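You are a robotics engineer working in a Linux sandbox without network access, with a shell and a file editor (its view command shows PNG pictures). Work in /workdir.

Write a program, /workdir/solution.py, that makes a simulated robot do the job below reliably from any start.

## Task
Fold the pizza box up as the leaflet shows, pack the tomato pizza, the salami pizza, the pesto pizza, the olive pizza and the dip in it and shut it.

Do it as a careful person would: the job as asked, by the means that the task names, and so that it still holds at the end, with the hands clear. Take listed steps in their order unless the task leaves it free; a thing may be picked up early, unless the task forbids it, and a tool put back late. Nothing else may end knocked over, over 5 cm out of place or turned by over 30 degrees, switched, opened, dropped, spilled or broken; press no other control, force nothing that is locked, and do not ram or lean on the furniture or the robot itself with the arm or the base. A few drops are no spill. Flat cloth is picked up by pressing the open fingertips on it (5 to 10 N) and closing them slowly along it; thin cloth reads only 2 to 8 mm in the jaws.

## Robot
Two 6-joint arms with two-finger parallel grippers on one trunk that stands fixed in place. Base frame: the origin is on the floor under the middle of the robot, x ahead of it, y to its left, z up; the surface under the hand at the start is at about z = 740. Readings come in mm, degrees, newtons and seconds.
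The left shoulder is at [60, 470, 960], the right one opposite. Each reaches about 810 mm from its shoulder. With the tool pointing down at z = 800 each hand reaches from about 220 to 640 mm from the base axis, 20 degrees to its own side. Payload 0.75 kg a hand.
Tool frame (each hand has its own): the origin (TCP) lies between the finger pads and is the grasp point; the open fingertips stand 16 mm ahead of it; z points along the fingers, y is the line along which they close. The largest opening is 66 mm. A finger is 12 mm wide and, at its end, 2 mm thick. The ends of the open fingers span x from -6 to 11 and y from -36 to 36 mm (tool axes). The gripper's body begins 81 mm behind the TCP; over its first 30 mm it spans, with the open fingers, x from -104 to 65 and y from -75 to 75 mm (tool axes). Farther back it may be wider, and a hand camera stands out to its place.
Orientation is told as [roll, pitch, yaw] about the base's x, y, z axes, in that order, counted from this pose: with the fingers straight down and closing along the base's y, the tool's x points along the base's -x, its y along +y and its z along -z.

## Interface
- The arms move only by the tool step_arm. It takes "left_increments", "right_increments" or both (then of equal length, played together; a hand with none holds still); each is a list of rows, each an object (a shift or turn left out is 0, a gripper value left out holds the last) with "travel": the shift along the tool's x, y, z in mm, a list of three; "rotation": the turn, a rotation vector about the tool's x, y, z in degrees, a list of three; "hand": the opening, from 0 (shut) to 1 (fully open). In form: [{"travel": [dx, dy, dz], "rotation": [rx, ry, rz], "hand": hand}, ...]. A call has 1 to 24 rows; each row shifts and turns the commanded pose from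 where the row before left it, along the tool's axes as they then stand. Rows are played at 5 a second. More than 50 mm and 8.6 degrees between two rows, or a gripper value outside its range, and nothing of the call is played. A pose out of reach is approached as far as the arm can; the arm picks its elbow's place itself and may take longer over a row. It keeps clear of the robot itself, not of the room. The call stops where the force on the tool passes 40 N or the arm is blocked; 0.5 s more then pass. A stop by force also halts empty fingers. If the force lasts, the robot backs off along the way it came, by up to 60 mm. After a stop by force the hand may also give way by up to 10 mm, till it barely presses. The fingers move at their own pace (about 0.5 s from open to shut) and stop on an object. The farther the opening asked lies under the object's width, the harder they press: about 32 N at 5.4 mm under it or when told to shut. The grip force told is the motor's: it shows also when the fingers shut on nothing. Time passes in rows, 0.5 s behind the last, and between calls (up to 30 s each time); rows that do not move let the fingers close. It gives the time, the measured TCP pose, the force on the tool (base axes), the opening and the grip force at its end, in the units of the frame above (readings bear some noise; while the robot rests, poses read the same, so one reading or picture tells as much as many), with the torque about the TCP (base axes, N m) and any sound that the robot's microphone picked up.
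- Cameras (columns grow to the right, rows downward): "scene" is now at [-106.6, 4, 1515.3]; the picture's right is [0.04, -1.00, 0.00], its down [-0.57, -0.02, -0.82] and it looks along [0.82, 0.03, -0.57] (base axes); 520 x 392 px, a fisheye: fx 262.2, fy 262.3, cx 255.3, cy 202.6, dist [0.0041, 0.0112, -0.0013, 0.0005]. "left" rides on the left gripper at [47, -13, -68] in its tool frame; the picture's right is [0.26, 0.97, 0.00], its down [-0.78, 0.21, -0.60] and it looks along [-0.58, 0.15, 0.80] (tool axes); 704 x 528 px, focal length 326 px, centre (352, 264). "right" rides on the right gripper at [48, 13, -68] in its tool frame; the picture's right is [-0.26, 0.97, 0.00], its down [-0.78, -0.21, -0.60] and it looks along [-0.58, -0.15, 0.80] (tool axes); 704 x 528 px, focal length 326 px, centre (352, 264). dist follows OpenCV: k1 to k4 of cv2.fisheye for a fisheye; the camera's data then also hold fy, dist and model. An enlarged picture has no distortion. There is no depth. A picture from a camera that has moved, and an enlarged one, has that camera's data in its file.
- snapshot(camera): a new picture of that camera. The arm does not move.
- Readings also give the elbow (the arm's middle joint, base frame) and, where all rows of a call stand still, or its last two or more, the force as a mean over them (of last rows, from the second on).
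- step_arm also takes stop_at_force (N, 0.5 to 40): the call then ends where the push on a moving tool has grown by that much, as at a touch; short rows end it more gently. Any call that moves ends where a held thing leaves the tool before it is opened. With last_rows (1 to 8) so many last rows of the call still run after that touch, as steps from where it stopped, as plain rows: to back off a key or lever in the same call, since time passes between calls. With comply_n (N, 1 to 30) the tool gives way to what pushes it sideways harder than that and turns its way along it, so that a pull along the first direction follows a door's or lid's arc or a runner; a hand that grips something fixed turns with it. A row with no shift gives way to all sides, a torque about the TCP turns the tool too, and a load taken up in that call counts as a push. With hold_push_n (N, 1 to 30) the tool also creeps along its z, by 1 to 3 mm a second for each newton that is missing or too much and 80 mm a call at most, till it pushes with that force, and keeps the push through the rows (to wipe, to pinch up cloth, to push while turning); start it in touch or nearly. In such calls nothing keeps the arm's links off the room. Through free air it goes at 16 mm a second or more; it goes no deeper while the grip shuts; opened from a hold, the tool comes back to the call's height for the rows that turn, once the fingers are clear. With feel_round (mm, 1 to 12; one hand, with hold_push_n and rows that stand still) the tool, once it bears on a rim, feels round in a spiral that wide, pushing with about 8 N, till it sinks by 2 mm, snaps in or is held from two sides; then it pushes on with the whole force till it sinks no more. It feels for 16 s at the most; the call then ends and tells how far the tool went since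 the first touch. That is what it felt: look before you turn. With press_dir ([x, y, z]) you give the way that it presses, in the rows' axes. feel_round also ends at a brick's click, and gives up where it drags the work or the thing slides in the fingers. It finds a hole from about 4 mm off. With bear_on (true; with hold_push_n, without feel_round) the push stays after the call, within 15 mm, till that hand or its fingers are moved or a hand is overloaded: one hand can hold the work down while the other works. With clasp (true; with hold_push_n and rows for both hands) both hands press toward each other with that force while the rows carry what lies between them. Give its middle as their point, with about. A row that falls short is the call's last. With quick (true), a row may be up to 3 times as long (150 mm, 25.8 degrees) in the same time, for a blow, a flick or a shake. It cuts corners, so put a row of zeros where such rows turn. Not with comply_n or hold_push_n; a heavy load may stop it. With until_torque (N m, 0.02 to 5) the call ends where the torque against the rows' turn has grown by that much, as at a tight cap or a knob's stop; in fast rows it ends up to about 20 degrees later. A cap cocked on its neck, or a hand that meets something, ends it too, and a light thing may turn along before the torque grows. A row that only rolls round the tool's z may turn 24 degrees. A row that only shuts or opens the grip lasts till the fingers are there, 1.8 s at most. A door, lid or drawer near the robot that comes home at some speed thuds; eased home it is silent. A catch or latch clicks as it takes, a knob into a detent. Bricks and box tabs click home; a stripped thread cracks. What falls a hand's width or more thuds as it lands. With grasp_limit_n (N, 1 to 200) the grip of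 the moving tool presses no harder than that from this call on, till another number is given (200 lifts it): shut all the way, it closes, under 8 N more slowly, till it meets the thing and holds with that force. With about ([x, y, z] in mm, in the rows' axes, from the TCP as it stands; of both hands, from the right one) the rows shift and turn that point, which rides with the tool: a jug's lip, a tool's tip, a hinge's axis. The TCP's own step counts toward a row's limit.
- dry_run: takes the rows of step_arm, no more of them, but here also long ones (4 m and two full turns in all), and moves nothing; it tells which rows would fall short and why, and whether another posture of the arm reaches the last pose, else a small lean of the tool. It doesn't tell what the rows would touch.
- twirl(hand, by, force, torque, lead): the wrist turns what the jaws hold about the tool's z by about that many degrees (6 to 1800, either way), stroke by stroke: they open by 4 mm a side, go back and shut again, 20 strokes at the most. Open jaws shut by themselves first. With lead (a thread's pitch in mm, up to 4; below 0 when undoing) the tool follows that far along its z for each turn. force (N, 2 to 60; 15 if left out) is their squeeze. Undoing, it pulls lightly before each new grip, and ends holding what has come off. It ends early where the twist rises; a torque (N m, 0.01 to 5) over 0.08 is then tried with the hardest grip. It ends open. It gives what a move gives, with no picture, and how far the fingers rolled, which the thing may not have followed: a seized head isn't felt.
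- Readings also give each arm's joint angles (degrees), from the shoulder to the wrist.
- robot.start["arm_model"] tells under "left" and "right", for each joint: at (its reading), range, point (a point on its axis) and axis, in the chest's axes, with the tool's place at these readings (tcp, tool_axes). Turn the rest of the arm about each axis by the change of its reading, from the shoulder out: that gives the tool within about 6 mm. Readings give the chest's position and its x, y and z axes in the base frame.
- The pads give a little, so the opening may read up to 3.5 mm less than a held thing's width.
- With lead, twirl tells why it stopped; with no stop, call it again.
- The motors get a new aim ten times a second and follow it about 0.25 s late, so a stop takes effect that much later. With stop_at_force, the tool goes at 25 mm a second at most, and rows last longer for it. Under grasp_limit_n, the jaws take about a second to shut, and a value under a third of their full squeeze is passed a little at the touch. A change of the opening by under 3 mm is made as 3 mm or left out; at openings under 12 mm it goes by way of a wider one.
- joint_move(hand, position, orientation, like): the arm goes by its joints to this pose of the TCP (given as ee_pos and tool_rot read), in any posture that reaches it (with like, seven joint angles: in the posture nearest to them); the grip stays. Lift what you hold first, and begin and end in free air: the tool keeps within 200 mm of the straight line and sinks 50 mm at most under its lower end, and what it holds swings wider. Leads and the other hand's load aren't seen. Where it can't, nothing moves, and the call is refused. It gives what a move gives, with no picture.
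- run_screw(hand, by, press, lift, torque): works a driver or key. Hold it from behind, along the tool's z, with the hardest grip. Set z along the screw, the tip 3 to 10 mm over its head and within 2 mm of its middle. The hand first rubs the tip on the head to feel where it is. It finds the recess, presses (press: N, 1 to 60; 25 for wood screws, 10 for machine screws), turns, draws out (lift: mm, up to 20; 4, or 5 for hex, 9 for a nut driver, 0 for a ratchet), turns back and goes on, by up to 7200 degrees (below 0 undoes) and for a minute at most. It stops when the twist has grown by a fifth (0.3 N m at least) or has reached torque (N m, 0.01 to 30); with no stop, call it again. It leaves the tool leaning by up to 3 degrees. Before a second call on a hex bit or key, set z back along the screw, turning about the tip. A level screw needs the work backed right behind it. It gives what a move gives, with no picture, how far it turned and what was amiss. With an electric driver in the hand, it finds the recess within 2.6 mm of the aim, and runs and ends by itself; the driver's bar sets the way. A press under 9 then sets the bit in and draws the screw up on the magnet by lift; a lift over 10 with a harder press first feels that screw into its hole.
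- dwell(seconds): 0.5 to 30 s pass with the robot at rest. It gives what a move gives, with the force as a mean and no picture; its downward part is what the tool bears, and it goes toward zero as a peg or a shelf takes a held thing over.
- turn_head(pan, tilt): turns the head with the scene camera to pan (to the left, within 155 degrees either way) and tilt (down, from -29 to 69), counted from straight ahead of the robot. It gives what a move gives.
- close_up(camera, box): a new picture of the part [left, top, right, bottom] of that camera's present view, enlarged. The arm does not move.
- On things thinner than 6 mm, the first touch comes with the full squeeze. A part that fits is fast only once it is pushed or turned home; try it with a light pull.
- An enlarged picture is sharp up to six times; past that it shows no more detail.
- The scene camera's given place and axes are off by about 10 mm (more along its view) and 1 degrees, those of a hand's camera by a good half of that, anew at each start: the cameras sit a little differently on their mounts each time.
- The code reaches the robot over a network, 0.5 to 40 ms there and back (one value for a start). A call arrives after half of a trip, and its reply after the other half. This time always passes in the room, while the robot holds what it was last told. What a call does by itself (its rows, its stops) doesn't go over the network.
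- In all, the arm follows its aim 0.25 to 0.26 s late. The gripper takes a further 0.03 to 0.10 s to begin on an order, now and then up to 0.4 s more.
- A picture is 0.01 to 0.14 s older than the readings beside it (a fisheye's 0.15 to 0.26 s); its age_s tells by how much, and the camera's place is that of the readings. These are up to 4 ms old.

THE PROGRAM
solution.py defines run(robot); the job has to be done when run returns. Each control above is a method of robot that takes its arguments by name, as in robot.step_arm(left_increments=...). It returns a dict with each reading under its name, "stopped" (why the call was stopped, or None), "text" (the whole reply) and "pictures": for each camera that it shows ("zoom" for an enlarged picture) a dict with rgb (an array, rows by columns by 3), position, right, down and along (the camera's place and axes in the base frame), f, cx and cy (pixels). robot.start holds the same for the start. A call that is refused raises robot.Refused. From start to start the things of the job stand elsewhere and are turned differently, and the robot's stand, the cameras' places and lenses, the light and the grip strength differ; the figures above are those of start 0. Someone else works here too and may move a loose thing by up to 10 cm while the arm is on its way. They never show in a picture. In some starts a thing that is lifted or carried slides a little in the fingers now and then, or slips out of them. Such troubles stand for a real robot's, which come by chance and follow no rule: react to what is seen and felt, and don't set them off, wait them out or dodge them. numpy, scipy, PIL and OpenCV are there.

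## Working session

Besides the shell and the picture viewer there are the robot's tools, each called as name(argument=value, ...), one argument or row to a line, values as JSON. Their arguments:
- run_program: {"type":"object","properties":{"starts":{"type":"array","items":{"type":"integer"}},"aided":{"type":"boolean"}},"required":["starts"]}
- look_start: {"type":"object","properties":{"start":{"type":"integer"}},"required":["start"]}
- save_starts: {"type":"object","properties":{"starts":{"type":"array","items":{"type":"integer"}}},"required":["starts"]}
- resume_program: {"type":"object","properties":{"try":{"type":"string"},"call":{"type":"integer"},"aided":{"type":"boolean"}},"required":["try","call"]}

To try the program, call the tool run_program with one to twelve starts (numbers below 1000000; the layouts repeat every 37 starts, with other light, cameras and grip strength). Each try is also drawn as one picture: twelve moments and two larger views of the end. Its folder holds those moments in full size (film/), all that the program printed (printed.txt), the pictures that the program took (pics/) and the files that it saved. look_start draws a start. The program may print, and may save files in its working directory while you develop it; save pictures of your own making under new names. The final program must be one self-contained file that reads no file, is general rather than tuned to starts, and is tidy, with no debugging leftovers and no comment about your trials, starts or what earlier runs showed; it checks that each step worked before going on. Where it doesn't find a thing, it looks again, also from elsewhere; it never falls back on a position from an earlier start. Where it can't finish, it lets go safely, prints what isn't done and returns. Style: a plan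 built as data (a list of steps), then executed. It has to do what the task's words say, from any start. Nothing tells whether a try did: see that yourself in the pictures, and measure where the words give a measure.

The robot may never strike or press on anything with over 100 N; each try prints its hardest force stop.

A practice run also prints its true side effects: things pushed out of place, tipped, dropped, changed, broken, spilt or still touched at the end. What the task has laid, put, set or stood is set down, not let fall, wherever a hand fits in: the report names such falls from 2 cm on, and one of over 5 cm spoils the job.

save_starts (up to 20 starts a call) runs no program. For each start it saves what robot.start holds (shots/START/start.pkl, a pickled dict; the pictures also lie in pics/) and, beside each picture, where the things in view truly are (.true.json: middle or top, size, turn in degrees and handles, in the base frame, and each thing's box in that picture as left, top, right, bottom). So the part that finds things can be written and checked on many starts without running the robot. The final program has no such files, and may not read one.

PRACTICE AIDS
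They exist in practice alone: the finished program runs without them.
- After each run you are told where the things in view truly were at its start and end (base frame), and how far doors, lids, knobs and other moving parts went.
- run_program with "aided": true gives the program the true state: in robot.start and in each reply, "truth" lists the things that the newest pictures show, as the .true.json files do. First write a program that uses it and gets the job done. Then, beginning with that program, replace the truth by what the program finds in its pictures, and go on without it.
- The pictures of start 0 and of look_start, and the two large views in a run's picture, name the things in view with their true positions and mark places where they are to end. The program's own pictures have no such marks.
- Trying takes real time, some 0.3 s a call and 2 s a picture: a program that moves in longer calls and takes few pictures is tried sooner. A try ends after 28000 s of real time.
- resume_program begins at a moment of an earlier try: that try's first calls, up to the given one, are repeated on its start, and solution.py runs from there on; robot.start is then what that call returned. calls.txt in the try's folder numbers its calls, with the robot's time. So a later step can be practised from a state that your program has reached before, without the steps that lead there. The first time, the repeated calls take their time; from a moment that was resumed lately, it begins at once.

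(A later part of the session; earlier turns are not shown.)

```bash
cd /workdir; cat src/d_cell.py src/z_plan.py
```

```text
from b_servo import *
from c_vision import *


# ---------------------------------------------------------------------------- the work place

PARKED = {hand: pose(DOWN, [260, -400 * s, 980]) for hand, s in SIDE.items()}
WATCHING = {'left': pose(rz(-90) @ DOWN, [330, 330, 1000]), 'right': pose(rz(90) @ DOWN, [330, -310, 920])}
HEAD_POSES = [(0, 50), (20, 45), (-20, 45)]
DECK_X, DECK_Z = 174.0, 836.0  # the hands must keep beyond or above this edge of the robot's stand
CLUTTER_Y, CLUTTER_Z = -385.0, 845.0  # the like for other people's things on the right of the table
BOARD = TABLE + 10
# Looks at the flat blank that tell an arm's errors: the point (u, v), the tool's tilt about x and y, its yaw and the distance.
SURVEY = {
    'left': [(60, 100, 0, 0, 90, 170), (0, 280, -45, 0, -45, 260), (60, 100, 30, -30, -90, 260), (60, 0, -45, 0, 90, 260),
             (-60, 200, 0, 45, -90, 260), (60, 280, 0, -30, -90, 210), (60, 100, -30, 30, -135, 260), (0, 200, 30, 0, 0, 210),
             (60, 200, 0, -45, 180, 210), (60, 280, -30, 30, -135, 260)],
    'right': [(60, 0, 0, 0, 180, 260), (60, -150, 45, 0, -135, 210), (60, -80, -30, -30, 90, 260), (-60, -80, 0, 45, 90, 260),
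              (60, 100, 20, -20, 45, 260), (0, -80, -30, -30, 180, 210), (0, 0, 45, 0, 45, 260), (60, 0, 30, 30, -45, 210),
              (60, -150, 0, -45, 180, 210), (60, -80, 45, 0, 180, 260)]}
USUAL_PLACE = on_table(325, -50, 0)
LOAD_BALLS = [(x, y, 10) for x in (-22, 0, 22) for y in (-16, 16)]


def hand_balls(hand, T, width):
    """Balls that stand for the fingers, the gripper and the forearm: their middles and radii."""
    finger = [(2.5, 1.5, 13, 3.5), (2.5, 4, 4, 6.5), (2, 7.5, -10, 10), (1, 12, -30, 15), (0, 15, -58, 21)]
    balls = [(x, s * (y + width / 2), z, r) for x, y, z, r in finger for s in (1, -1)]
    balls += [(0, y, -88, 23) for y in (-58, -20, 20, 58)] + [(52, 14 * SIDE[hand], -82, 18), (-92, 0, -118, 30), (-52, 0, -108, 25)]
    balls = np.array(balls + [(0, 0, z, 38) for z in (-125, -165, -205)], float)
    middles, q = apply(T, balls[:, :3]), inverse(hand, T)
    if q is None:
        return middles, balls[:, 3]
    elbow, wrist = chain(hand, q)[1][2:4]
    return np.vstack([middles, np.linspace(wrist, elbow, 7)]), np.append(balls[:, 3], [40] * 7)


def off_deck(points):
    return outside(points[:, 0] - DECK_X, points[:, 2] - DECK_Z)


class Cell(Body):
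    """The robot with what it knows of its own errors, the box, the board and the food."""

    def __init__(self, robot):
        super().__init__(robot)
        self.box, self.board, self.food = Box(USUAL_PLACE), None, {}
        self.head, self.head_mount, self.scene, self.notes = None, np.eye(4), None, {}
        self.felt = ()  # the creases whose angles the fingers have just felt

    # ------------------------------------------------------------------------ moving about

    def free_space(self, points):
        """How far each point is from the board with its food and the things on the right of the table."""
        x, y, z = points.T
        gaps = [outside(y - CLUTTER_Y, z - CLUTTER_Z)]
        if self.board:
            edge, slope, right_end, left_end = self.board
            before, beside = edge + slope * y - x, np.maximum(right_end - y, y - left_end)
            row = [outside(before + 4, beside, z - BOARD - 28)]
            gaps += [outside(before, beside, z - BOARD)] + ([FOOD[name].distance(frame, points) for name, frame in self.food.items()] or row)
        return np.min(gaps, axis=0)

    def clearance(self, hand, T, width):
        """How far the hand and forearm keep from the box, the table, the other hand and all else."""
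        middles, radii = hand_balls(hand, T, width)
        other, load = self.arms[OTHER[hand]], self.arms[hand].load
        if load is not None:
            middles, radii = np.vstack([middles, apply(T @ load, LOAD_BALLS)]), np.append(radii, [12] * len(LOAD_BALLS))
        others, their_radii = hand_balls(other.hand, other.tool(), other.width)
        apart = (norm(middles[:, None] - others, axis=2) - their_radii).min(1) - 10
        gaps = [self.box.distance(middles), middles[:, 2] - TABLE, self.free_space(middles), off_deck(middles), apart]
        return (np.min(gaps, axis=0) - radii).min()

    def ease(self, hand, poses, width):
        """How much is to spare in these poses, of the arm's range and of the space around the box."""
        told = [self.arms[hand].as_read(T) for T in poses]
        spare = [margin(hand, told) - 2]
        for T, command in zip(poses, told):
            middles, radii = hand_balls(hand, T, width)
            pushing = apply(shift(-4, 0, -30) @ command @ inv(T), middles)
            spare.append((np.minimum(self.free_space(middles), off_deck(pushing)) - radii).min())
        return min(spare)

    def route(self, hand, T, height):
        """Poses that lead to T at no less than this height, with the wrist turning by its joints on the way across."""
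        arm = self.arms[hand]
        A, B = (up(P, max(height - P[2, 3], 0)) for P in (arm.goal, T))
        a, b = inverse(hand, inv(arm.base) @ A, arm.aimed), inverse(hand, inv(arm.base) @ B)
        if a is None or b is None:
            return None
        n = int(max(norm(B[:3, 3] - A[:3, 3]) / 35, abs(b - a).max() / 8)) + 1
        across = [pose((arm.base @ forward(hand, a + t * (b - a)))[:3, :3], A[:3, 3] + t * (B[:3, 3] - A[:3, 3]))
                  for t in np.arange(1, n + 1) / n]
        poses = [row.pose for row in line(arm.goal, [A])] + across + [row.pose for row in line(B, [T])]
        return poses if all(inverse(hand, inv(arm.base) @ P) is not None for P in poses) else None

    def travel(self, hand, T, width=None, **options):
        """To T by the lowest route that keeps clear of things."""
        arm, best = self.arms[hand], (-np.inf, None)
        opening = arm.width if width is None else width
        wanted = min(15, self.clearance(hand, arm.goal, opening) - 1, self.clearance(hand, T, opening) - 1)
        for height in (0, 835, 870, 910, 960, 1010):
            poses = self.route(hand, T, height)
            if poses:
                best = max(best, (min(self.clearance(hand, P, opening) for P in poses), poses), key=lambda option: option[0])
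            if best[0] >= wanted:
                break
        if best[1] is None:
            raise Trouble(f'the {hand} hand has no way there')
        self.play({hand: [Row(P, width, ZERO) for P in best[1]]}, **options)

    def withdraw(self, *hands, to=WATCHING):
        """The hands go where they hide little and their cameras face the box."""
        for hand in hands:
            if not np.allclose(self.arms[hand].goal, to[hand]) or self.arms[hand].width < OPEN - 2:
                self.travel(hand, to[hand])
                self.play({hand: [Row(to[hand], OPEN)]}, squeeze=200)
            if not self.arms[hand].known:
                self.regain_track(hand)
                self.move(hand, [to[hand]])

    def recover(self):
        """After trouble: each hand lets go, backs out the way it came in and withdraws. One that holds the box down goes last."""
        for arm in sorted(self.arms.values(), key=lambda arm: -arm.width):
            hand = arm.hand
            if self.clearance(hand, arm.tool(), arm.width) < 25:
                T, width = arm.tool(), min(arm.width + 14, OPEN)
                exits = [up(back(T, d), dz) for d, dz in ((60, 0), (45, 35), (0, 60))]
                exits = [P for P in exits if margin(hand, [P]) > -20] or exits
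                out = max(exits, key=lambda P: sum(min(self.clearance(hand, between(T, P, t), width), 10) for t in (0.2, 0.5, 1)))
                self.play({hand: [Row(T, width, ZERO)] * 2 + line(T, [out], mm=15)}, squeeze=200)
        self.withdraw(*SIDE)

    # ------------------------------------------------------------------------ looking

    def turn_head(self, pan, tilt):
        if self.head != (pan, tilt):
            self.call('turn_head', pan=pan, tilt=tilt)
            self.wait(2.5)
            self.head, self.scene = (pan, tilt), self.call('snapshot', camera='scene')['pictures']['scene']

    def head_view(self, points, border=8):
        """A close-up of the part of the head's view that holds these points."""
        q = apply(inv(stated_camera(self.scene) @ self.head_mount), points)
        r = np.hypot(q[:, 0], q[:, 1])
        xy = [self.scene['cx'], self.scene['cy']] + self.scene['f'] * q[:, :2] * (np.arctan2(r, q[:, 2]) / (r + 1e-6))[:, None]
        part = np.clip([xy.min(0) - border, xy.max(0) + border], 0, [519, 391])
        picture = self.call('close_up', camera='scene', box=[int(x) for x in part.ravel()])['pictures']['zoom']
        return View(picture, stated_camera(picture) @ self.head_mount)

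    def hand_view(self, hand):
        picture = self.call('snapshot', camera=hand)['pictures'][hand]
        return View(picture, self.arms[hand].tool() @ self.arms[hand].mount)

    def table_view(self):
        return self.head_view([[x, y, TABLE] for x in (200, 660) for y in (-430, 450)], border=0)

    def fit_box(self, views, watched, reach):
        """Fits the box near where it was. `watched` lists groups of creases, with their ranges, that may have turned."""
        steady = ~carried_by(watched)
        box = search_place(views, self.box, reach, reach / 4, np.clip(reach / 5, 3, 10), steady)
        box = Fit(views, box, ON_TABLE, radii=(8, 5, 3) if reach > 30 else (4, 2.5), among=steady).box
        for i, group in enumerate(watched):
            group = {name: box.angles[name] + np.array([-20, 20]) if name in self.felt else limits for name, limits in group.items()}
            box = search_angles(views, box, group, carried_by([group]) & ~carried_by(watched[i + 1:]))
        creases = {name: 5 if any(name in group for group in watched) else 1 for name in CREASES if abs(box.angles[name]) > 3}
        return Fit(views, box, (0.01, 0.01, 1, 3, 3, 0.01), creases, radii=(3, 2, 1.5, 1.5))

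    def look(self, watched=(), hands=()):
        """Measures the box anew; where it isn't found, with more cameras, farther about and with the head turned."""
        views = [self.head_view(self.box.edges())] + [self.hand_view(hand) for hand in hands]
        fit = self.fit_box(views, watched, 15)
        for head in HEAD_POSES:
            if fit.sound(70):
                break
            self.turn_head(*head)
            views = [self.table_view()] + [self.hand_view(hand) for hand in SIDE]
            self.turn_head(*HEAD_POSES[0])
            fit = max([self.fit_box(views, watched, reach) for reach in (15, 130)], key=lambda f: f.matched.sum() - 3 * f.missing.sum())
        if fit.matched.sum() < 50:
            raise Trouble('the box is not to be seen')
        self.box = fit.box
        return fit

    def confirm(self, *hands):
        """A last look before a hand closes in. The box may have shifted a little, but not been moved away."""
        before = self.box.frame
        self.look(hands=hands)
        if norm(apply(self.box.frame, [[0, -150, 0], [0, 250, 0]]) - apply(before, [[0, -150, 0], [0, 250, 0]]), axis=1).max() > 14:
            raise Trouble('the box has been moved')

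    # ------------------------------------------------------------------------ learning the robot's errors

    def sight_blank(self):
        """The blank as the head's stated pose has it."""
        for head in HEAD_POSES:
            self.turn_head(*head)
            view = self.table_view()
            rough = Fit([view], search_place([view], Box(USUAL_PLACE), 170, 42, 10), (0.01, 0.01, 10, 20, 20, 0.01), radii=(15, 10, 6, 4)).box
            if Fit([view], rough, (0.7, 0.7, 2, 30, 30, 15)).sound(90):
                return rough
        raise Trouble('the flat blank is not to be seen')

    def survey_pose(self, hand, look):
        """The pose for one look of the survey, shifted toward the usual place as far as the arm needs."""
        u, v, tilt_x, tilt_y, yaw, distance = look
        R = rotation([tilt_x, tilt_y, 0]) @ rz(yaw) @ DOWN
        for share in (1, 0.75, 0.5, 0.25, 0):
            T = tool_at(R, apply(between(USUAL_PLACE, self.box.frame, share), [u, v, 0]),
                        apply(self.arms[hand].mount, [0, -0.25 * distance, distance]))
            if margin(hand, [T]) > 14 and 250 < T[0, 3] < 500 and T[1, 3] * SIDE[hand] < 300 and back(T, 130)[0, 3] > 190:
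                break
        return T

    def survey(self, hand):
        """Pictures of the blank from many postures, each with the arm's reading."""
        arm, sightings = self.arms[hand], []
        poses = [self.survey_pose(hand, look) for look in SURVEY[hand]]
        while poses:
            self.travel(hand, poses.pop(int(np.argmin([abs(inverse(hand, T) - arm.aimed).max() for T in poses]))))
            sightings.append(Sighting(hand, self.hand_view(hand), arm.q, arm.mount, self.box))
        self.withdraw(hand, to=PARKED)
        return sightings

    def calibrate(self):
        """Learns the errors of both arms and all cameras from the flat blank, and where that lies."""
        for hand, arm in self.arms.items():
            self.regain_track(hand)
            arm.offsets, arm.base, self.head_mount = np.zeros(6), np.eye(4), np.eye(4)
            arm.mount = inv(arm.reading) @ stated_camera(self.call('snapshot', camera=hand)['pictures'][hand])
        self.withdraw(*SIDE, to=PARKED)
        self.box = self.sight_blank()
        sightings = self.survey('left') + self.survey('right')
        self.turn_head(*HEAD_POSES[0])
        edges = self.box.edges()
        views = [self.head_view(edges[part]) for part in (EDGE_POINTS[:, 1] < 100, EDGE_POINTS[:, 1] > 60)]
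        seen = Fit(views, self.box, (0.7, 0.7, 2, 30, 30, 15), radii=(10, 6, 4, 3, 2, 1.5, 1.5))
        if not seen.sound(120):
            raise Trouble('the blank was moved during the survey')
        errors = solve_errors(sightings, self.box.frame)
        self.box = Box(on_table(*errors[:3]))
        for hand, arm in self.arms.items():
            arm.offsets, arm.base, askew = arm_errors(hand, errors)
            arm.mount, arm.goal = arm.mount @ askew, arm.tool()
        self.head_mount = inv(views[0].camera) @ self.box.frame @ inv(seen.box.frame) @ views[0].camera
        self.board = find_board(self.table_view())


def arm_errors(hand, errors):
    """From the solved vector: the joints' offsets, the shoulder's misplacement and the hand camera's."""
    own, root = errors[3:].reshape(2, 18)[list(SIDE).index(hand)], shift(*shoulder(hand))
    return own[:6], root @ twist(own[6:12]) @ inv(root), twist(own[12:])


class Sighting:
    """One hand camera's picture of the flat blank, and where that lies as seen from the camera."""

    def __init__(self, hand, view, q, mount, box):
        self.hand, self.view, self.q, self.mount = hand, view, q, mount
        self.take(Fit([view], search_place([view], box, 72, 10, 8), (3, 3, 5, 30, 30, 12), radii=(20, 14, 10, 7, 5, 3, 2, 1.5, 1.5)))

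    def take(self, fit):
        self.seen, self.sound = inv(self.view.camera) @ fit.box.frame, fit.sound(60)
        tool = inv(self.mount @ self.seen)
        carry = np.kron(np.eye(2), tool[:3, :3])
        carry[3:, :3] = np.radians(np.cross(tool[:3, 3], tool[:3, :3].T).T)
        play = carry @ np.diag([0.12] * 3 + [0.35] * 3) ** 2 @ carry.T
        self.weight = np.linalg.cholesky(inv(inv(fit.information + 1e-4 * np.eye(6)) + play)).T

    def camera(self, errors):
        offsets, base, askew = arm_errors(self.hand, errors)
        return base @ forward(self.hand, self.q + offsets) @ self.mount @ askew

    def misfit(self, errors):
        return self.weight @ twist_of(inv(self.camera(errors) @ self.seen) @ on_table(*errors[:3]))


def solve_errors(sightings, rough):
    """The blank's place and both arms' errors that agree best with all sightings."""
    doubt = np.tile([2] * 6 + [0.3] * 3 + [2] * 3 + [0.6] * 3 + [4, 4, 7], 2)

    def solve(start, loss):
        misfits = lambda x: np.concatenate([s.misfit(x) for s in sightings if s.sound] + [x[3:] / doubt])
        return least_squares(misfits, start, loss=loss, f_scale=2.5, max_nfev=15).x

    errors = solve(solve(np.r_[rough[:2, 3], yaw_of(rough), np.zeros(36)], 'soft_l1'), 'cauchy')
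    for s in sightings:
        s.view.camera = s.camera(errors)
        s.take(Fit([s.view], Box(on_table(*errors[:3])), (1, 1, 1, 4, 4, 4), radii=(5, 3, 2, 1.5, 1.5)))
    errors = solve(errors, 'cauchy')
    for hand in SIDE:
        if sum(s.sound and norm(s.misfit(errors)) < 5 for s in sightings if s.hand == hand) < 7:
            raise Trouble(f'the {hand} hand\'s pictures of the blank do not agree')
    return errors


def find_board(view):
    """The foot of the dark board's near edge: x at y = 0, its slope, and the y of both its ends."""
    corner, half = np.array([410, -450]), np.array([100, 430])
    green = view.colours(shift(*(corner + half), TABLE), level_grid(half, 1))[..., 1]
    dark = green[25:] < 0.52 * np.minimum(green[:-25], np.nanmedian(green[:60]))
    y = np.flatnonzero(dark.any(0))
    x, y = dark.argmax(0)[y] + 25 + corner[0], y + corner[1]
    lines = [(slope, np.histogram(x - slope * y, np.arange(430, 620, 3))) for slope in np.arange(-0.2, 0.2, 0.005)]
    slope, (counts, bins) = max(lines, key=lambda option: option[1][0].max())
    on = abs(x - slope * y - bins[counts.argmax()] - 1.5) < 3
    if on.sum() < 200:
        raise Trouble('the board is not to be seen')
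    return (*np.polyfit(y[on], x[on], 1)[::-1], *np.percentile(y[on], [0.5, 99.5]))
from g_packing import *


# ---------------------------------------------------------------------------- the plan

# A step is tried until `done`, at most `tries` times. Before each go the box is put in `place`; after it,
# the creases in `watch` are measured, group by group, within the ranges given, and `check` looks at the rest.
Step = namedtuple('Step', 'name done act place watch tries check', defaults=(None, (), 4, None))


def reached(least, *creases):
    return lambda cell: sum(cell.box.angles[name] for name in creases) >= least


def central(needs):
    return Place(358, -32, 2, 30, needs)


def side_steps():
    sides = {'far': FAR_SIDE, 'near': NEAR_SIDE}
    for side, hinge in sides.items():
        yield Step(f'raise the {side} side', reached(56, side + ' side'), partial(lift_panel, hinge),
                   central(partial(lifting_needs, hinge)), [{side + ' side': (0, 95)}], 9)
    for side, hinge in sides.items():
        watch = [{side + ' side': (45, 110)}] + [{f'{side} {end} ear': (-60, 10)} for end in ('front', 'back')]
        yield Step(f'square the {side} side', reached(87, side + ' side'), partial(square_side, hinge),
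                   central(partial(squaring_needs, hinge)), watch, 5)
    for end, side in product(('front', 'back'), sides):
        name = f'{side} {end} ear'
        yield Step(f'fold in the {name}', reached(86.5, name), partial(fold_ear, side, end),
                   central(partial(ear_needs, side, end)), [{side + ' side': (75, 105)}, {name: (-60, 115)}])


def front_steps():
    walls = [{'front wall': (0, 100)}, {'wall top': (0, 100), 'inner wall': (0, 115)}]
    yield Step('lift the inner wall', reached(14, *INNER_WALL.creases), partial(lift_panel, INNER_WALL),
               central(partial(lifting_needs, INNER_WALL)), [{'inner wall': (0, 70)}], 6)
    yield Step('raise the front wall', reached(38, 'front wall'), raise_front_wall,
               central(raising_needs), [{'front wall': (0, 80), 'inner wall': (0, 60)}])
    yield Step('roll the inner wall in and lock its tabs', locked, lock_front_wall, central(rolling_needs), walls, 5)


def lid_steps():
    lid = {'back wall': (0, 100), 'lid': (-20, 40)}
    yield Step('lift the flap', reached(18, 'flap'), partial(lift_panel, FLAP),
               Place(358, -128, 2, 12, partial(lifting_needs, FLAP)), [{'flap': (0, 70)}], 6)
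    yield Step('raise the back wall and the lid', reached(24, 'back wall'), raise_lid, central(lid_needs), [lid, {'flap': (0, 70)}])
    for side, yaw in (('far', 0), ('near', -10)):
        yield Step(f'fold in the {side} wing', reached(90, side + ' wing'), partial(fold_wing, side), Place(358, -32, yaw, 30, partial(wing_needs, side)),
                   [{'back wall': (15, 80)}, {side + ' wing': (-10, 115)}, {'flap': (-15, 45)}], 6)
    yield Step('fold the flap', reached(38, 'flap'), fold_flap, Place(358, -32, -4, 30, flap_needs), [{'back wall': (15, 80)}, {'flap': (-15, 90)}])


def all_packed(names, cell):
    return all(packed(cell, name) for name in names)


def packing_steps():
    place = Place(338, -35, 4, 25, lambda cell: [])
    yield Step('find the food', lambda cell: len(cell.food) == len(FOOD), lambda cell: None, place, check=find_food)
    for i, name in enumerate(FOOD):
        names = list(FOOD)[:i + 1]
        yield Step(f'pack the {name}', partial(all_packed, names), partial(pack, names), place, tries=7, check=find_food)


PLAN = [Step('find the blank and learn the robot\'s errors', lambda cell: cell.board is not None, Cell.calibrate, tries=3),
        *side_steps(), *front_steps(), *lid_steps(), *packing_steps(), Step('shut', lambda cell: False, lambda cell: None, tries=1)]


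def attempt(cell, step):
    """One go at a step, and a look at what came of it."""
    cell.felt = ()
    try:
        if step.place:
            put_in_place(cell, step.place)
        step.act(cell)
        cell.withdraw(*SIDE)
    except Trouble as trouble:
        print(f'{step.name}: {trouble}')
        cell.recover()
    if cell.board:
        cell.look(step.watch, SIDE)
    if step.check:
        step.check(cell)


def carry_out(cell, step):
    for _ in range(step.tries):
        if not step.done(cell):
            attempt(cell, step)
    return step.done(cell)


def run(robot):
    cell, to_do = Cell(robot), list(PLAN)
    try:
        while to_do and carry_out(cell, to_do[0]):
            to_do.pop(0)
    except Trouble as trouble:
        print(f'{to_do[0].name}: {trouble}')
    print('Not done: ' + '; '.join(step.name for step in to_do) if to_do else 'The box is folded, packed and shut.')
```

```bash
cd /workdir; cat src/e_folding.py
```

```text
from d_cell import *


# ---------------------------------------------------------------------------- holding and moving the box

def touch_poses(cell, hand, spots, leans, frames):
    """A map from a place of the box to a pose in which the shut fingers rest on flat card, at the first spot that has room."""
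    def pose_at(spot, R, frame):
        return tool_at(R, apply(frame, [*spot, 3]), low_tip(R))

    def merit(at):
        return min(cell.clearance(hand, up(at(cell.box.frame), 12), 0), cell.ease(hand, list(map(at, frames)), 0), 7)

    flat = [spot for spot in spots if cell.box.distance(apply(cell.box.frame, [[*spot, 1.5]]))[0] < 0]
    return max((partial(pose_at, spot, leaning(hand, lean, yaw)) for spot in flat for yaw in (0, 90, -90) for lean in leans), key=merit)


def landing(cell, hand, T, push):
    """Rows that bring the fingertips down on T and press."""
    return line(cell.arms[hand].goal, [up(T, 14)]) + [Row(up(T, 7)), Row(up(T, 2))] + [Row(T, None, -push * EZ)] * 2


def pin(cell, hand, spot, lean):
    """The shut fingers hold the box down."""
    at = touch_poses(cell, hand, [spot], (lean, lean - 12, lean + 10), [cell.box.frame])
    cell.travel(hand, up(at(cell.box.frame), 90), 0)
    cell.confirm()
    cell.play({hand: landing(cell, hand, at(cell.box.frame), 18)})


def unpin(cell, hand):
    T = cell.arms[hand].tool()
    cell.move(hand, [up(T, 8), up(T, 80)])


def drag(cell, goal):
    """Both hands press on the card with their fingertips, far apart, and slide it. The one that goes farther presses harder."""
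    at = {}
    for hand, along in (('right', (-172, -118, -60, -20)), ('left', (210, 170))):
        at[hand] = touch_poses(cell, hand, [(u, v) for v in along for u in (0, 35, 65)], (15, 3), [cell.box.frame, goal])
        cell.travel(hand, up(at[hand](cell.box.frame), 70), 0)
    cell.confirm()
    start = cell.box.frame
    ways = {hand: at[hand](goal)[:3, 3] - at[hand](start)[:3, 3] for hand in at}
    longest = max(map(norm, ways.values())) + 1
    loads = {hand: 10 + 6 * norm(way) / longest for hand, way in ways.items()}
    cell.play({hand: landing(cell, hand, at[hand](start), loads[hand]) for hand in at})
    landed = {hand: shift(*cell.arms[hand].error()) for hand in at}
    pushes = {hand: loads[hand] * (0.45 * way / max(norm(way), 6) - EZ) for hand, way in ways.items()}
    shares = span(0, 1, 12 / longest)[1:]
    for _ in range(2):
        cell.play({hand: [Row(landed[hand] @ at[hand](between(start, goal, t)), None, pushes[hand]) for t in shares] for hand in at})
        lags = {hand: np.clip(-cell.arms[hand].error(), -5, 5) * [1, 1, 0] for hand in at}
        if max(map(norm, lags.values())) < 2.5:
            break
        pushes, shares = {hand: pushes[hand] + lags[hand] for hand in at}, [1, 1]
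    cell.box = Box(goal, cell.box.angles)
    cell.move_both({hand: [up(cell.arms[hand].tool(), dz) for dz in (6, 70)] for hand in at})


def slide_by_side(cell, goal):
    """The right hand takes a side wall and slides the box. The double front wall would work loose in a grip."""
    grips = [tool_at(leaning('right', 10, 90), [u, -30, 35]) for u in (-86.5, 86.5)]
    grip = max(grips, key=lambda grip: min(cell.ease('right', [frame @ grip for frame in (cell.box.frame, goal)], 24), 15))
    cell.travel('right', up(cell.box.frame @ grip, 60), 24)
    cell.confirm()
    start = cell.box.frame
    cell.move('right', [start @ grip], within=2)
    cell.play({'right': [Row(start @ grip, 0)]}, squeeze=22)
    if not 1 < cell.arms['right'].width < 9:
        raise Trouble('the side wall is not in the fingers')
    shares = np.linspace(0, 1, steps_between(start, goal, 10, 2) + 1)[1:]
    cell.play({'right': [Row(between(start, goal, t) @ grip, 0, -EZ) for t in shares]}, squeeze=22, carrying=True)
    cell.box = Box(goal, cell.box.angles)
    cell.play({'right': [Row(goal @ grip, 20, ZERO)] * 2 + line(goal @ grip, [up(goal @ grip, 60)])}, squeeze=200)


# Where the box should lie for a step: the x, y and yaw liked best, how far from that y will do, and the poses needed there.
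Place = namedtuple('Place', 'x y yaw leeway needs')


def room(cell, needs, frame):
    """How much the card and the hands have to spare once the box is slid to this frame."""
    move = frame @ inv(cell.box.frame)
    card = apply(move, cell.box.edges())
    spare = cell.free_space(card[card[:, 0] > 400]).min(initial=99) - 1
    if locked(cell):
        spare = min(spare, card[:, 0].min() - DECK_X - 10)
    return spare if spare < -8 else min([spare] + [cell.ease(hand, [move @ T for T in poses], width) for hand, poses, width in needs])


def roomy_frame(cell, place, needs):
    """The frame nearest to the place that leaves room enough, or else the most."""
    offsets = product(range(-72, 41, 4), (0, -20, 20), (0, 3, -3, 6, -6, 9, 12, 15))
    best, goal = -np.inf, None
    for dx, dy, turn in sorted(offsets, key=lambda d: norm(np.multiply(d, [1, 0.7, 2]))):
        frame = on_table(place.x + dx, place.y + dy, place.yaw + turn)
        spare = room(cell, needs, frame)
        if spare > best + 0.5:
            best, goal = spare, frame
        if best > 8:
            break
    return goal


def put_in_place(cell, place):
    """Slides the box until the hands have room for the step."""
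    for _ in range(3):
        needs, here = place.needs(cell), cell.box.frame
        near = abs(here[1, 3] - place.y) < place.leeway and -12 < yaw_of(here) - place.yaw < 18
        spare = room(cell, needs, here)
        if near and spare >= 0:
            return
        goal = roomy_frame(cell, place, needs)
        if (near and spare > room(cell, needs, goal) - 3) or steps_between(here, goal, 4, 2) == 1:
            return
        (slide_by_side if locked(cell) else drag)(cell, goal)
        cell.withdraw(*SIDE)
        cell.look(hands=SIDE)


# ---------------------------------------------------------------------------- folding card that lies on the table

def rest_after(top):
    """The angle that a crease keeps after it has been folded this far."""
    return 0.65 * (top - 12)


def overbend(cell, name, first, goal, most=178):
    """How far to fold a crease: `first`, and on a later go as much farther as the last one fell short."""
    top = cell.notes[name] + (goal - cell.box.angles[name]) / 0.65 if name in cell.notes else first
    return float(np.clip(top, first, most))


# A crease as one hand works it: the creases that add up to its angle, its place (u, v) and outward direction on the box,
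# the panel's length, the opening that pries it, which way the tool's y points, and the length of a narrow strip at its root.
Hinge = namedtuple('Hinge', 'creases hand u v heading length bite sense strip')
FAR_SIDE = Hinge(('far side',), 'right', 86.5, -30, 0, 50, 59, -1, 0)
NEAR_SIDE = Hinge(('near side',), 'right', -86.5, -70, 180, 50, 59, 1, 0)
INNER_WALL = Hinge(('wall top', 'inner wall'), 'right', 0, -141.8, -90, 54.6, 62, -1, 6.6)
FRONT_WALL = Hinge(('front wall',), 'right', 0, -91.7, -90, 0, 0, -1, 0)
FLAP = Hinge(('flap',), 'left', 0, 314.8, 90, 41.5, 54.5, 1, 0)


def angle_of(hinge, cell):
    return sum(cell.box.angles[name] for name in hinge.creases)


class Fold:
    """One hand astride a crease. One fingertip pins the card behind it, the other lifts the panel as the hand rolls over.

    Its frame lies on the table under the crease, with x pointing out along the flat panel.
    """

    def __init__(self, cell, hinge):
        self.cell, self.hinge, self.hand, self.arm = cell, hinge, hinge.hand, cell.arms[hinge.hand]
        self.angle, self.sunk = angle_of(hinge, cell), 0.0

    def frame(self):
        return self.cell.box.frame @ pose(rz(self.hinge.heading), [self.hinge.u, self.hinge.v, 0])

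    def axes(self, roll, aside=0):
        return ry(-roll) @ rx(aside) @ axes(-EZ, self.hinge.sense * EX)

    def by_lifter(self, roll, width, x, z, aside=0):
        """The pose with the lifting fingertip x beyond the flat panel's edge and z over the table."""
        R = self.axes(roll, aside)
        return self.frame() @ tool_at(R, [self.hinge.length + x, 0, z], low_tip(R, self.hinge.sense * width / 2))

    def by_pin(self, behind, roll, width, z=3.5):
        """The pose with the pinning fingertip this far behind the crease."""
        R = self.axes(roll)
        z += 1.5 * max(sind(roll), 0) + self.sunk
        return self.frame() @ tool_at(R, [-behind, 0, z], low_tip(R, -self.hinge.sense * width / 2))

    def push(self, inward, down):
        return self.frame()[:3, :3] @ [-inward, 0, -down]

    def play(self, rows, squeeze=None):
        self.cell.play({self.hand: rows}, squeeze)

    def outer_face(self, behind, angle, share=1.0):
        """A point of the panel's outer face, seen from the pinning fingertip."""
        strip = self.hinge.strip
        return [behind, -1.5] + strip * ray(angle / 2) + (share * self.hinge.length - strip) * ray(angle) + 1.5 * ray(angle - 90)

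    def opening(self, behind, angle, roll):
        """The opening that holds the panel at this angle."""
        edge, normal = self.outer_face(behind, angle), ray(angle - 90)
        width = edge @ ray(roll) - 0.087 * (edge @ ray(roll + 90))
        if angle > roll + 60:
            width = max(width, edge @ normal / (ray(roll) @ normal))
        return min(width, OPEN)

    def feel_card(self, behind, roll):
        """The card's height is where the pinning fingertip has come to rest."""
        tip = TIP - [0, self.hinge.sense * self.arm.width / 2, 0]
        dz = apply(self.arm.tool(), tip)[2] - apply(self.by_pin(behind, roll, self.arm.width), tip)[2]
        self.sunk += dz
        self.arm.aimed = self.arm.joints(up(self.arm.goal, dz))

    def bear_down(self, behind, roll):
        self.feel_card(behind, roll)
        self.play([Row(self.by_pin(behind, roll, self.arm.width), None, self.push(1, 23))])
        self.feel_card(behind, roll)

    def come_down(self, behind, roll, width):
        self.cell.travel(self.hand, self.by_pin(behind, roll, width, 70), width)
        self.cell.confirm(self.hand)
        self.cell.move(self.hand, [self.by_pin(behind, roll, width, 9)], within=1.5)
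        self.play([Row(self.by_pin(behind, roll, width, 4)), Row(self.by_pin(behind, roll, width), None, self.push(0, 8))])

    def hold(self, seconds):
        """The longer a crease is held, the less it springs back."""
        self.play([Row(self.arm.goal)])
        self.cell.wait(seconds)

    def let_go(self, behind, roll, width):
        path = [(roll, w) for w in span(width, OPEN, 8)[1:]] + [(r, OPEN) for r in span(roll, 20, 7)[1:]]
        self.play([Row(self.by_pin(behind, r, w), w, self.push(0, 4)) for r, w in path], squeeze=200)
        self.cell.move(self.hand, [up(self.arm.tool(), 6), back(self.arm.tool(), 70)])

    def roll_edge(self, behind, rolls, per_call, least):
        """With the panel's cut edge pressed against the lifting finger, the hand rolls about the pinning fingertip."""
        for i in range(0, len(rolls), per_call):
            part = rolls[i:i + per_call]
            self.play([Row(self.by_pin(behind, r, self.arm.width), self.arm.width - 7, self.push(2, 23)) for r in part], squeeze=11)
            self.feel_card(behind, part[-1])
            if self.arm.width < least or (self.arm.squeeze < 2 and i > per_call):
                break
        else:
            self.hold(3)
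        self.let_go(behind, part[-1], self.arm.width)

    def pry(self):
        """Gets a panel off the table: a fingertip is set on the table beside its edge and bites on it."""
        shut, wide = self.hinge.bite, min(self.hinge.bite + 7, OPEN)
        tilt, bite = -atand(5, wide), -atand(3, shut)
        self.cell.travel(self.hand, self.by_lifter(tilt, wide, 4, 45), wide)
        self.cell.confirm(self.hand)
        self.cell.move(self.hand, [self.by_lifter(tilt, wide, 4, 6)], mm=12, within=1.5)
        rows = [Row(self.by_lifter(tilt, wide, x, z), None, self.push(0, f)) for x, z, f in ((4, 2, 0), (4, 0.5, 1), (1.5, 0.5, 2), (-1.5, 0.5, 2))]
        rows += [Row(self.by_lifter(tilt, w, -1.5, 0.5), w, self.push(1, 3)) for w in span(wide, shut, 3)[1:]]
        self.play(rows + [Row(self.by_lifter(bite, shut, -1.5, 0.5), None, self.push(1, f)) for f in (4, 8)], squeeze=11)
        T = inv(self.frame()) @ self.arm.tool()
        behind = -apply(T, low_tip(T, -self.hinge.sense * self.arm.width / 2))[0]
        self.bear_down(behind, bite)
        self.roll_edge(behind, [bite, -1, *range(2, 40, 3)], 2, self.hinge.length - 6)

    def lift_edge(self):
        """Takes a panel that already stands off the table farther up by its edge."""
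        width = self.opening(8, self.angle, 0)
        self.come_down(8, 0, min(width + 8, OPEN))
        self.bear_down(8, 0)
        self.play([Row(self.by_pin(8, 0, w), w, self.push(1, 23)) for w in span(self.arm.width, width + 1, 4)[1:]], squeeze=11)
        self.feel_card(8, 0)
        self.roll_edge(8, list(span(0, 48, 4)), 3, 0.6 * self.hinge.length)

    def stroke(self, behind, roll_at, top, seconds):
        """The lifting finger pushes the panel's face over to `top`, while the hand rolls as `roll_at` tells."""
        path = [(roll_at(a), self.opening(behind, a, roll_at(a))) for a in span(self.angle - 3, top, 6)]
        roll, width = path[0]
        self.come_down(behind, roll, min(width + 8, OPEN))
        self.feel_card(behind, roll)
        path = [(roll, w) for w in span(min(width + 8, OPEN), width, 8)[1:]] + path
        jaws = [None] + [w for _, w in path]
        rows = [(r, w, jaw) for (r, w), jaw in zip(path + path[-1:], jaws)]
        for i in range(0, len(rows), 4):
            self.play([Row(self.by_pin(behind, r, w), jaw, self.push(0, 18)) for r, w, jaw in rows[i:i + 4]], squeeze=200)
            self.feel_card(behind, rows[i:i + 4][-1][0])
        self.hold(seconds)
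        self.let_go(behind, *path[-1])

    def sweep(self):
        """A stroke that keeps the fingertip at the panel's edge, for a panel that still leans far out."""
        height = max(self.outer_face(9, self.angle - 3)[1], 0)

        def roll_at(angle):
            edge = self.outer_face(9, angle)
            return min(atand(edge[1], edge[0]) - np.degrees(np.arcsin(min(height / norm(edge), 0.9))), 50)

        self.stroke(9, roll_at, self.angle + 76, 4)

    def pressing_point(self):
        return min(36, 60 - self.outer_face(0, max(self.angle, 55))[0])

    def press(self, top):
        """A stroke that lays the standing panel far over the floor."""
        behind = self.pressing_point()

        def roll_at(angle):
            point = self.outer_face(behind, angle, 0.68)
            return min(atand(point[1], point[0]), 0.9 * (angle - self.angle + 3), 49)

        self.stroke(behind, roll_at, top, 7)


def lift_panel(hinge, cell):
    """One go at raising a panel from the table, in the way that suits its angle."""
    fold = Fold(cell, hinge)
    (fold.pry if fold.angle < 8 else fold.lift_edge if fold.angle < 32 else fold.sweep)()


def lifting_needs(hinge, cell):
    fold = Fold(cell, hinge)
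    lowest = fold.by_lifter(-4.5, OPEN, 3, 0.5) if fold.angle < 8 else fold.by_pin(8, 0, OPEN)
    return [(hinge.hand, [lowest, fold.by_pin(9, 20, OPEN)], OPEN), (hinge.hand, [fold.by_pin(9, 48, 45)], 45)]


def square_side(hinge, cell):
    name = hinge.creases[0]
    top = overbend(cell, name, 154, 90)
    Fold(cell, hinge).press(top)
    cell.notes[name] = top


def squaring_needs(hinge, cell):
    fold = Fold(cell, hinge)
    behind = fold.pressing_point()
    return [(hinge.hand, [fold.by_pin(behind, 0, OPEN), fold.by_pin(behind, 20, OPEN)], OPEN), (hinge.hand, [fold.by_pin(behind, 49, 20)], 20)]


# ---------------------------------------------------------------------------- folding card that stands free

def bend(cell, hand, at, name, top, squeeze):
    """Takes a panel by its faces, turns it to `top` and goes back with it. at(angle) is the tool's pose for an angle."""
    now, rest = cell.box.angles[name], max(rest_after(top), cell.box.angles[name])
    cell.travel(hand, back(at(now), 50), 24)
    cell.move(hand, [at(now)], within=1.5)
    for rows in ([Row(at(now), 0)], [Row(at(a)) for a in span(now, top, 7)[1:]]):
        cell.play({hand: rows}, squeeze)
        if not 1 < cell.arms[hand].width < 9:
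            raise Trouble(f'the {name} is not in the fingers')
    cell.wait(6)
    cell.play({hand: [Row(at(a)) for a in span(top, rest, 7)[1:]] + [Row(at(rest), 18)] * 3}, squeeze=200)
    cell.move(hand, [back(at(rest), 50)])
    cell.box, cell.felt = cell.box.folded({name: rest}), [name]


def easiest(cell, hand, options, angles):
    """Of several maps from an angle to the tool's pose, the one that leaves the most to spare."""
    return max(options, key=lambda at: min(cell.ease(hand, [back(at(angles[0]), 50), *map(at, angles)], 24), 12))


def ear_poses(cell, side, end):
    """The hand for an ear, and its poses as it holds the ear from above."""
    hand, name = 'right' if end == 'front' else 'left', f'{side} {end} ear'
    su, sv = 1 if side == 'far' else -1, -1 if end == 'front' else 1
    now, wall = cell.box.angles[name], cell.box.angles[side + ' side']

    def at(grip, angle):
        return cell.box.folded({name: angle, side + ' side': np.interp(angle, [now, now + 30], [wall, min(wall, 89)])}).panels()[name] @ grip

    grips = [tool_at(axes(-su * EX, face * EZ), [su * 122.5, sv * 130.3, 1.5]) for face in (1, -1)]
    return hand, easiest(cell, hand, [partial(at, grip) for grip in grips], span(now, 155, 30))


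def ear_needs(side, end, cell):
    hand, at = ear_poses(cell, side, end)
    return [(hand, [at(a) for a in span(cell.box.angles[f'{side} {end} ear'], 155, 45)], 10)]


def fold_ear(side, end, cell):
    name = f'{side} {end} ear'
    hand, at = ear_poses(cell, side, end)
    top = overbend(cell, name, 152, 90.5, 165)
    pin(cell, OTHER[hand], *(((0, 60), 25) if end == 'front' else ((0, -30), 20)))
    bend(cell, hand, at, name, top, 20)
    cell.notes[name] = top
    unpin(cell, OTHER[hand])


# ---------------------------------------------------------------------------- the double front wall

def inner_wall_point(front, bent, r):
    """The inner wall's outer face, r from its crease, in the frame of the front wall's crease.

    Of the angle by which it is bent, the stiff crease before the wall's top takes little, till the ears lever it over.
    """
    top = np.interp(bent, [18, 70, 150, 180], [0, 19, 25, 55])
    return [0, 1.5] + 50.1 * ray(front) + 6.6 * ray(front + top) + r * ray(front + bent) + 1.5 * ray(front + bent - 90)


def raising_needs(cell):
    fold = Fold(cell, FRONT_WALL)
    return [('right', [fold.by_lifter(-48, OPEN, 118, 15), fold.by_lifter(-48, OPEN, 30, 70)], OPEN)]


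def raise_front_wall(cell):
    """A fingertip goes under the lifted inner wall and carries it up, and the front wall with it."""
    fold, bent = Fold(cell, FRONT_WALL), angle_of(INNER_WALL, cell) + 3
    at = partial(fold.by_lifter, -48, OPEN)
    pin(cell, 'left', (0, 50), 22)
    cell.travel('right', at(118, 70), OPEN)
    cell.move('right', [at(118, 15), at(112, 5)], mm=12, within=1.5)
    cell.move('right', [at(86, 4)], mm=8)
    points = [inner_wall_point(a, bent, 22 + 6 * max(1 - a / 30, 0)) for a in span(0, 92, 6)]
    for i in range(0, len(points), 4):
        fold.play([Row(at(*p), None, fold.push(2, 0)) for p in points[i:i + 4]])
    cell.wait(3)
    cell.move('right', [at(30, 70), at(100, 40), at(125, 70)])
    cell.box = cell.box.folded({'front wall': 48})
    unpin(cell, 'left')


ROLLING = FRONT_WALL._replace(u=-42)
ON_RIDGE = tool_at(leaning('left', 62), [50, -87, 56.5], (2.5, 5.5, 8.5))


def astride(cell, inner, outer, aside=0):
    """The row that has one fingertip at `inner` and the other as near to `outer` as the hand's opening and tilt allow."""
    tilt = float(np.clip(atand(inner[1] - outer[1], max(outer[0] - inner[0], 1)), -2, 47))
    width = min((outer[0] - inner[0]) / cosd(tilt), OPEN)
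    return Row(Fold(cell, ROLLING).by_lifter(-tilt, width, *(inner + width * ray(-tilt)), aside), width, ZERO)


def pushing_up(cell, front, bent):
    """The front wall is pushed up by the inner wall while that is nearly straight, and else by its own face."""
    if bent < 70:
        return astride(cell, inner_wall_point(front, bent + 4, 35), [np.interp(front, [34, 70, 90], [112, 72, 25]), 36])
    outer = [0, 1.5] + 36 * ray(front) + 2 * ray(front - 90)
    return astride(cell, outer + OPEN * ray(133), outer)


def rolling(cell, bent):
    """One fingertip bears on the inner wall and the other backs the standing front wall."""
    outside = np.interp(bent, [27, 55, 90, 150], [25, 8, 3, 1.5])
    return astride(cell, inner_wall_point(90, bent, 32), [outside, 36], np.interp(bent, [120, 175], [0, 25]))


def rolling_needs(cell):
    rows = [pushing_up(cell, 35, 25)] + [rolling(cell, bent) for bent in (30, 90, 130, 180)]
    return [('right', [row.pose for row in rows], 40), ('left', [cell.box.frame @ ON_RIDGE], 0)]


def locked(cell):
    """Both tabs have clicked and the wall has stayed up."""
    return cell.clicks >= 2 and cell.box.angles['front wall'] > 84


def press_tabs(cell, clamp):
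    """The left hand bears on the wall's top, while the right holds both walls together and strokes them downward."""
    ridge, way = cell.box.frame @ ON_RIDGE, cell.box.frame[:3, :3] @ [0, 0.12, -1]
    cell.travel('left', up(ridge, 25), 0)
    cell.move('left', [up(ridge, 7)], within=1.5)
    for push in (22, 26, 28, 28):
        cell.play({'left': [Row(ridge, None, 10 * way)] * 2})
        cell.play({'right': [Row(clamp, 0, -4 * EZ)] * 4}, squeeze=26)
        cell.play({'right': [Row(clamp, 0, -6 * EZ)] * 2}, squeeze=8)
        cell.play({'left': [Row(ridge, None, push * way)] * 2})
        cell.play({'right': [Row(up(clamp, -dz), 0, -9 * EZ) for dz in span(2, 13, 1.5)]}, squeeze=8)
        cell.wait(2)
        if cell.clicks >= 2:
            break
        cell.play({'left': [Row(ridge, None, 10 * way)], 'right': [Row(up(clamp, -dz), 14, ZERO) for dz in (13, 13, 6, 0)]}, squeeze=200)
    cell.play({'left': [Row(ridge, None, 12 * way)]})


def lock_front_wall(cell):
    """Rolls the inner wall over the ears and presses its tabs into their slots. If they don't take, it is let up gently."""
    def roll(rows):
        for i in range(0, len(rows), 5):
            cell.play({'right': rows[i:i + 5]}, squeeze=15)

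    front, bent = cell.box.angles['front wall'], angle_of(INNER_WALL, cell)
    if front < 84:
        cell.clicks = 0
    pin(cell, 'left', (-30, 50), 22)
    rows = [pushing_up(cell, angle, bent) for angle in span(min(front, 90) - 14, 90, 6)]
    rows += [rolling(cell, angle) for angle in span(min(bent + 4, 65), 180, 6)]
    clamp = rows[-1].pose
    cell.travel('right', back(rows[0].pose, 55), rows[0].width)
    cell.move('right', [rows[0].pose])
    roll(rows[1:] + [Row(clamp, 0, -4 * EZ)] * 2)
    if cell.arms['right'].width > 22:
        raise Trouble('the inner wall has not gone down')
    cell.box = cell.box.folded({'front wall': 90, 'wall top': 83, 'inner wall': 97})
    unpin(cell, 'left')
    press_tabs(cell, clamp)
    if cell.clicks >= 2:
        cell.felt = INNER_WALL.creases
        cell.play({'right': [Row(up(clamp, -10), 26, ZERO)] * 3}, squeeze=200)
    else:
        roll([rolling(cell, angle) for angle in span(170, 90, 8)] + [pushing_up(cell, angle, 90) for angle in span(90, 35, 8)])
    cell.move('right', [back(cell.arms['right'].goal, 70)])
    unpin(cell, 'left')
```

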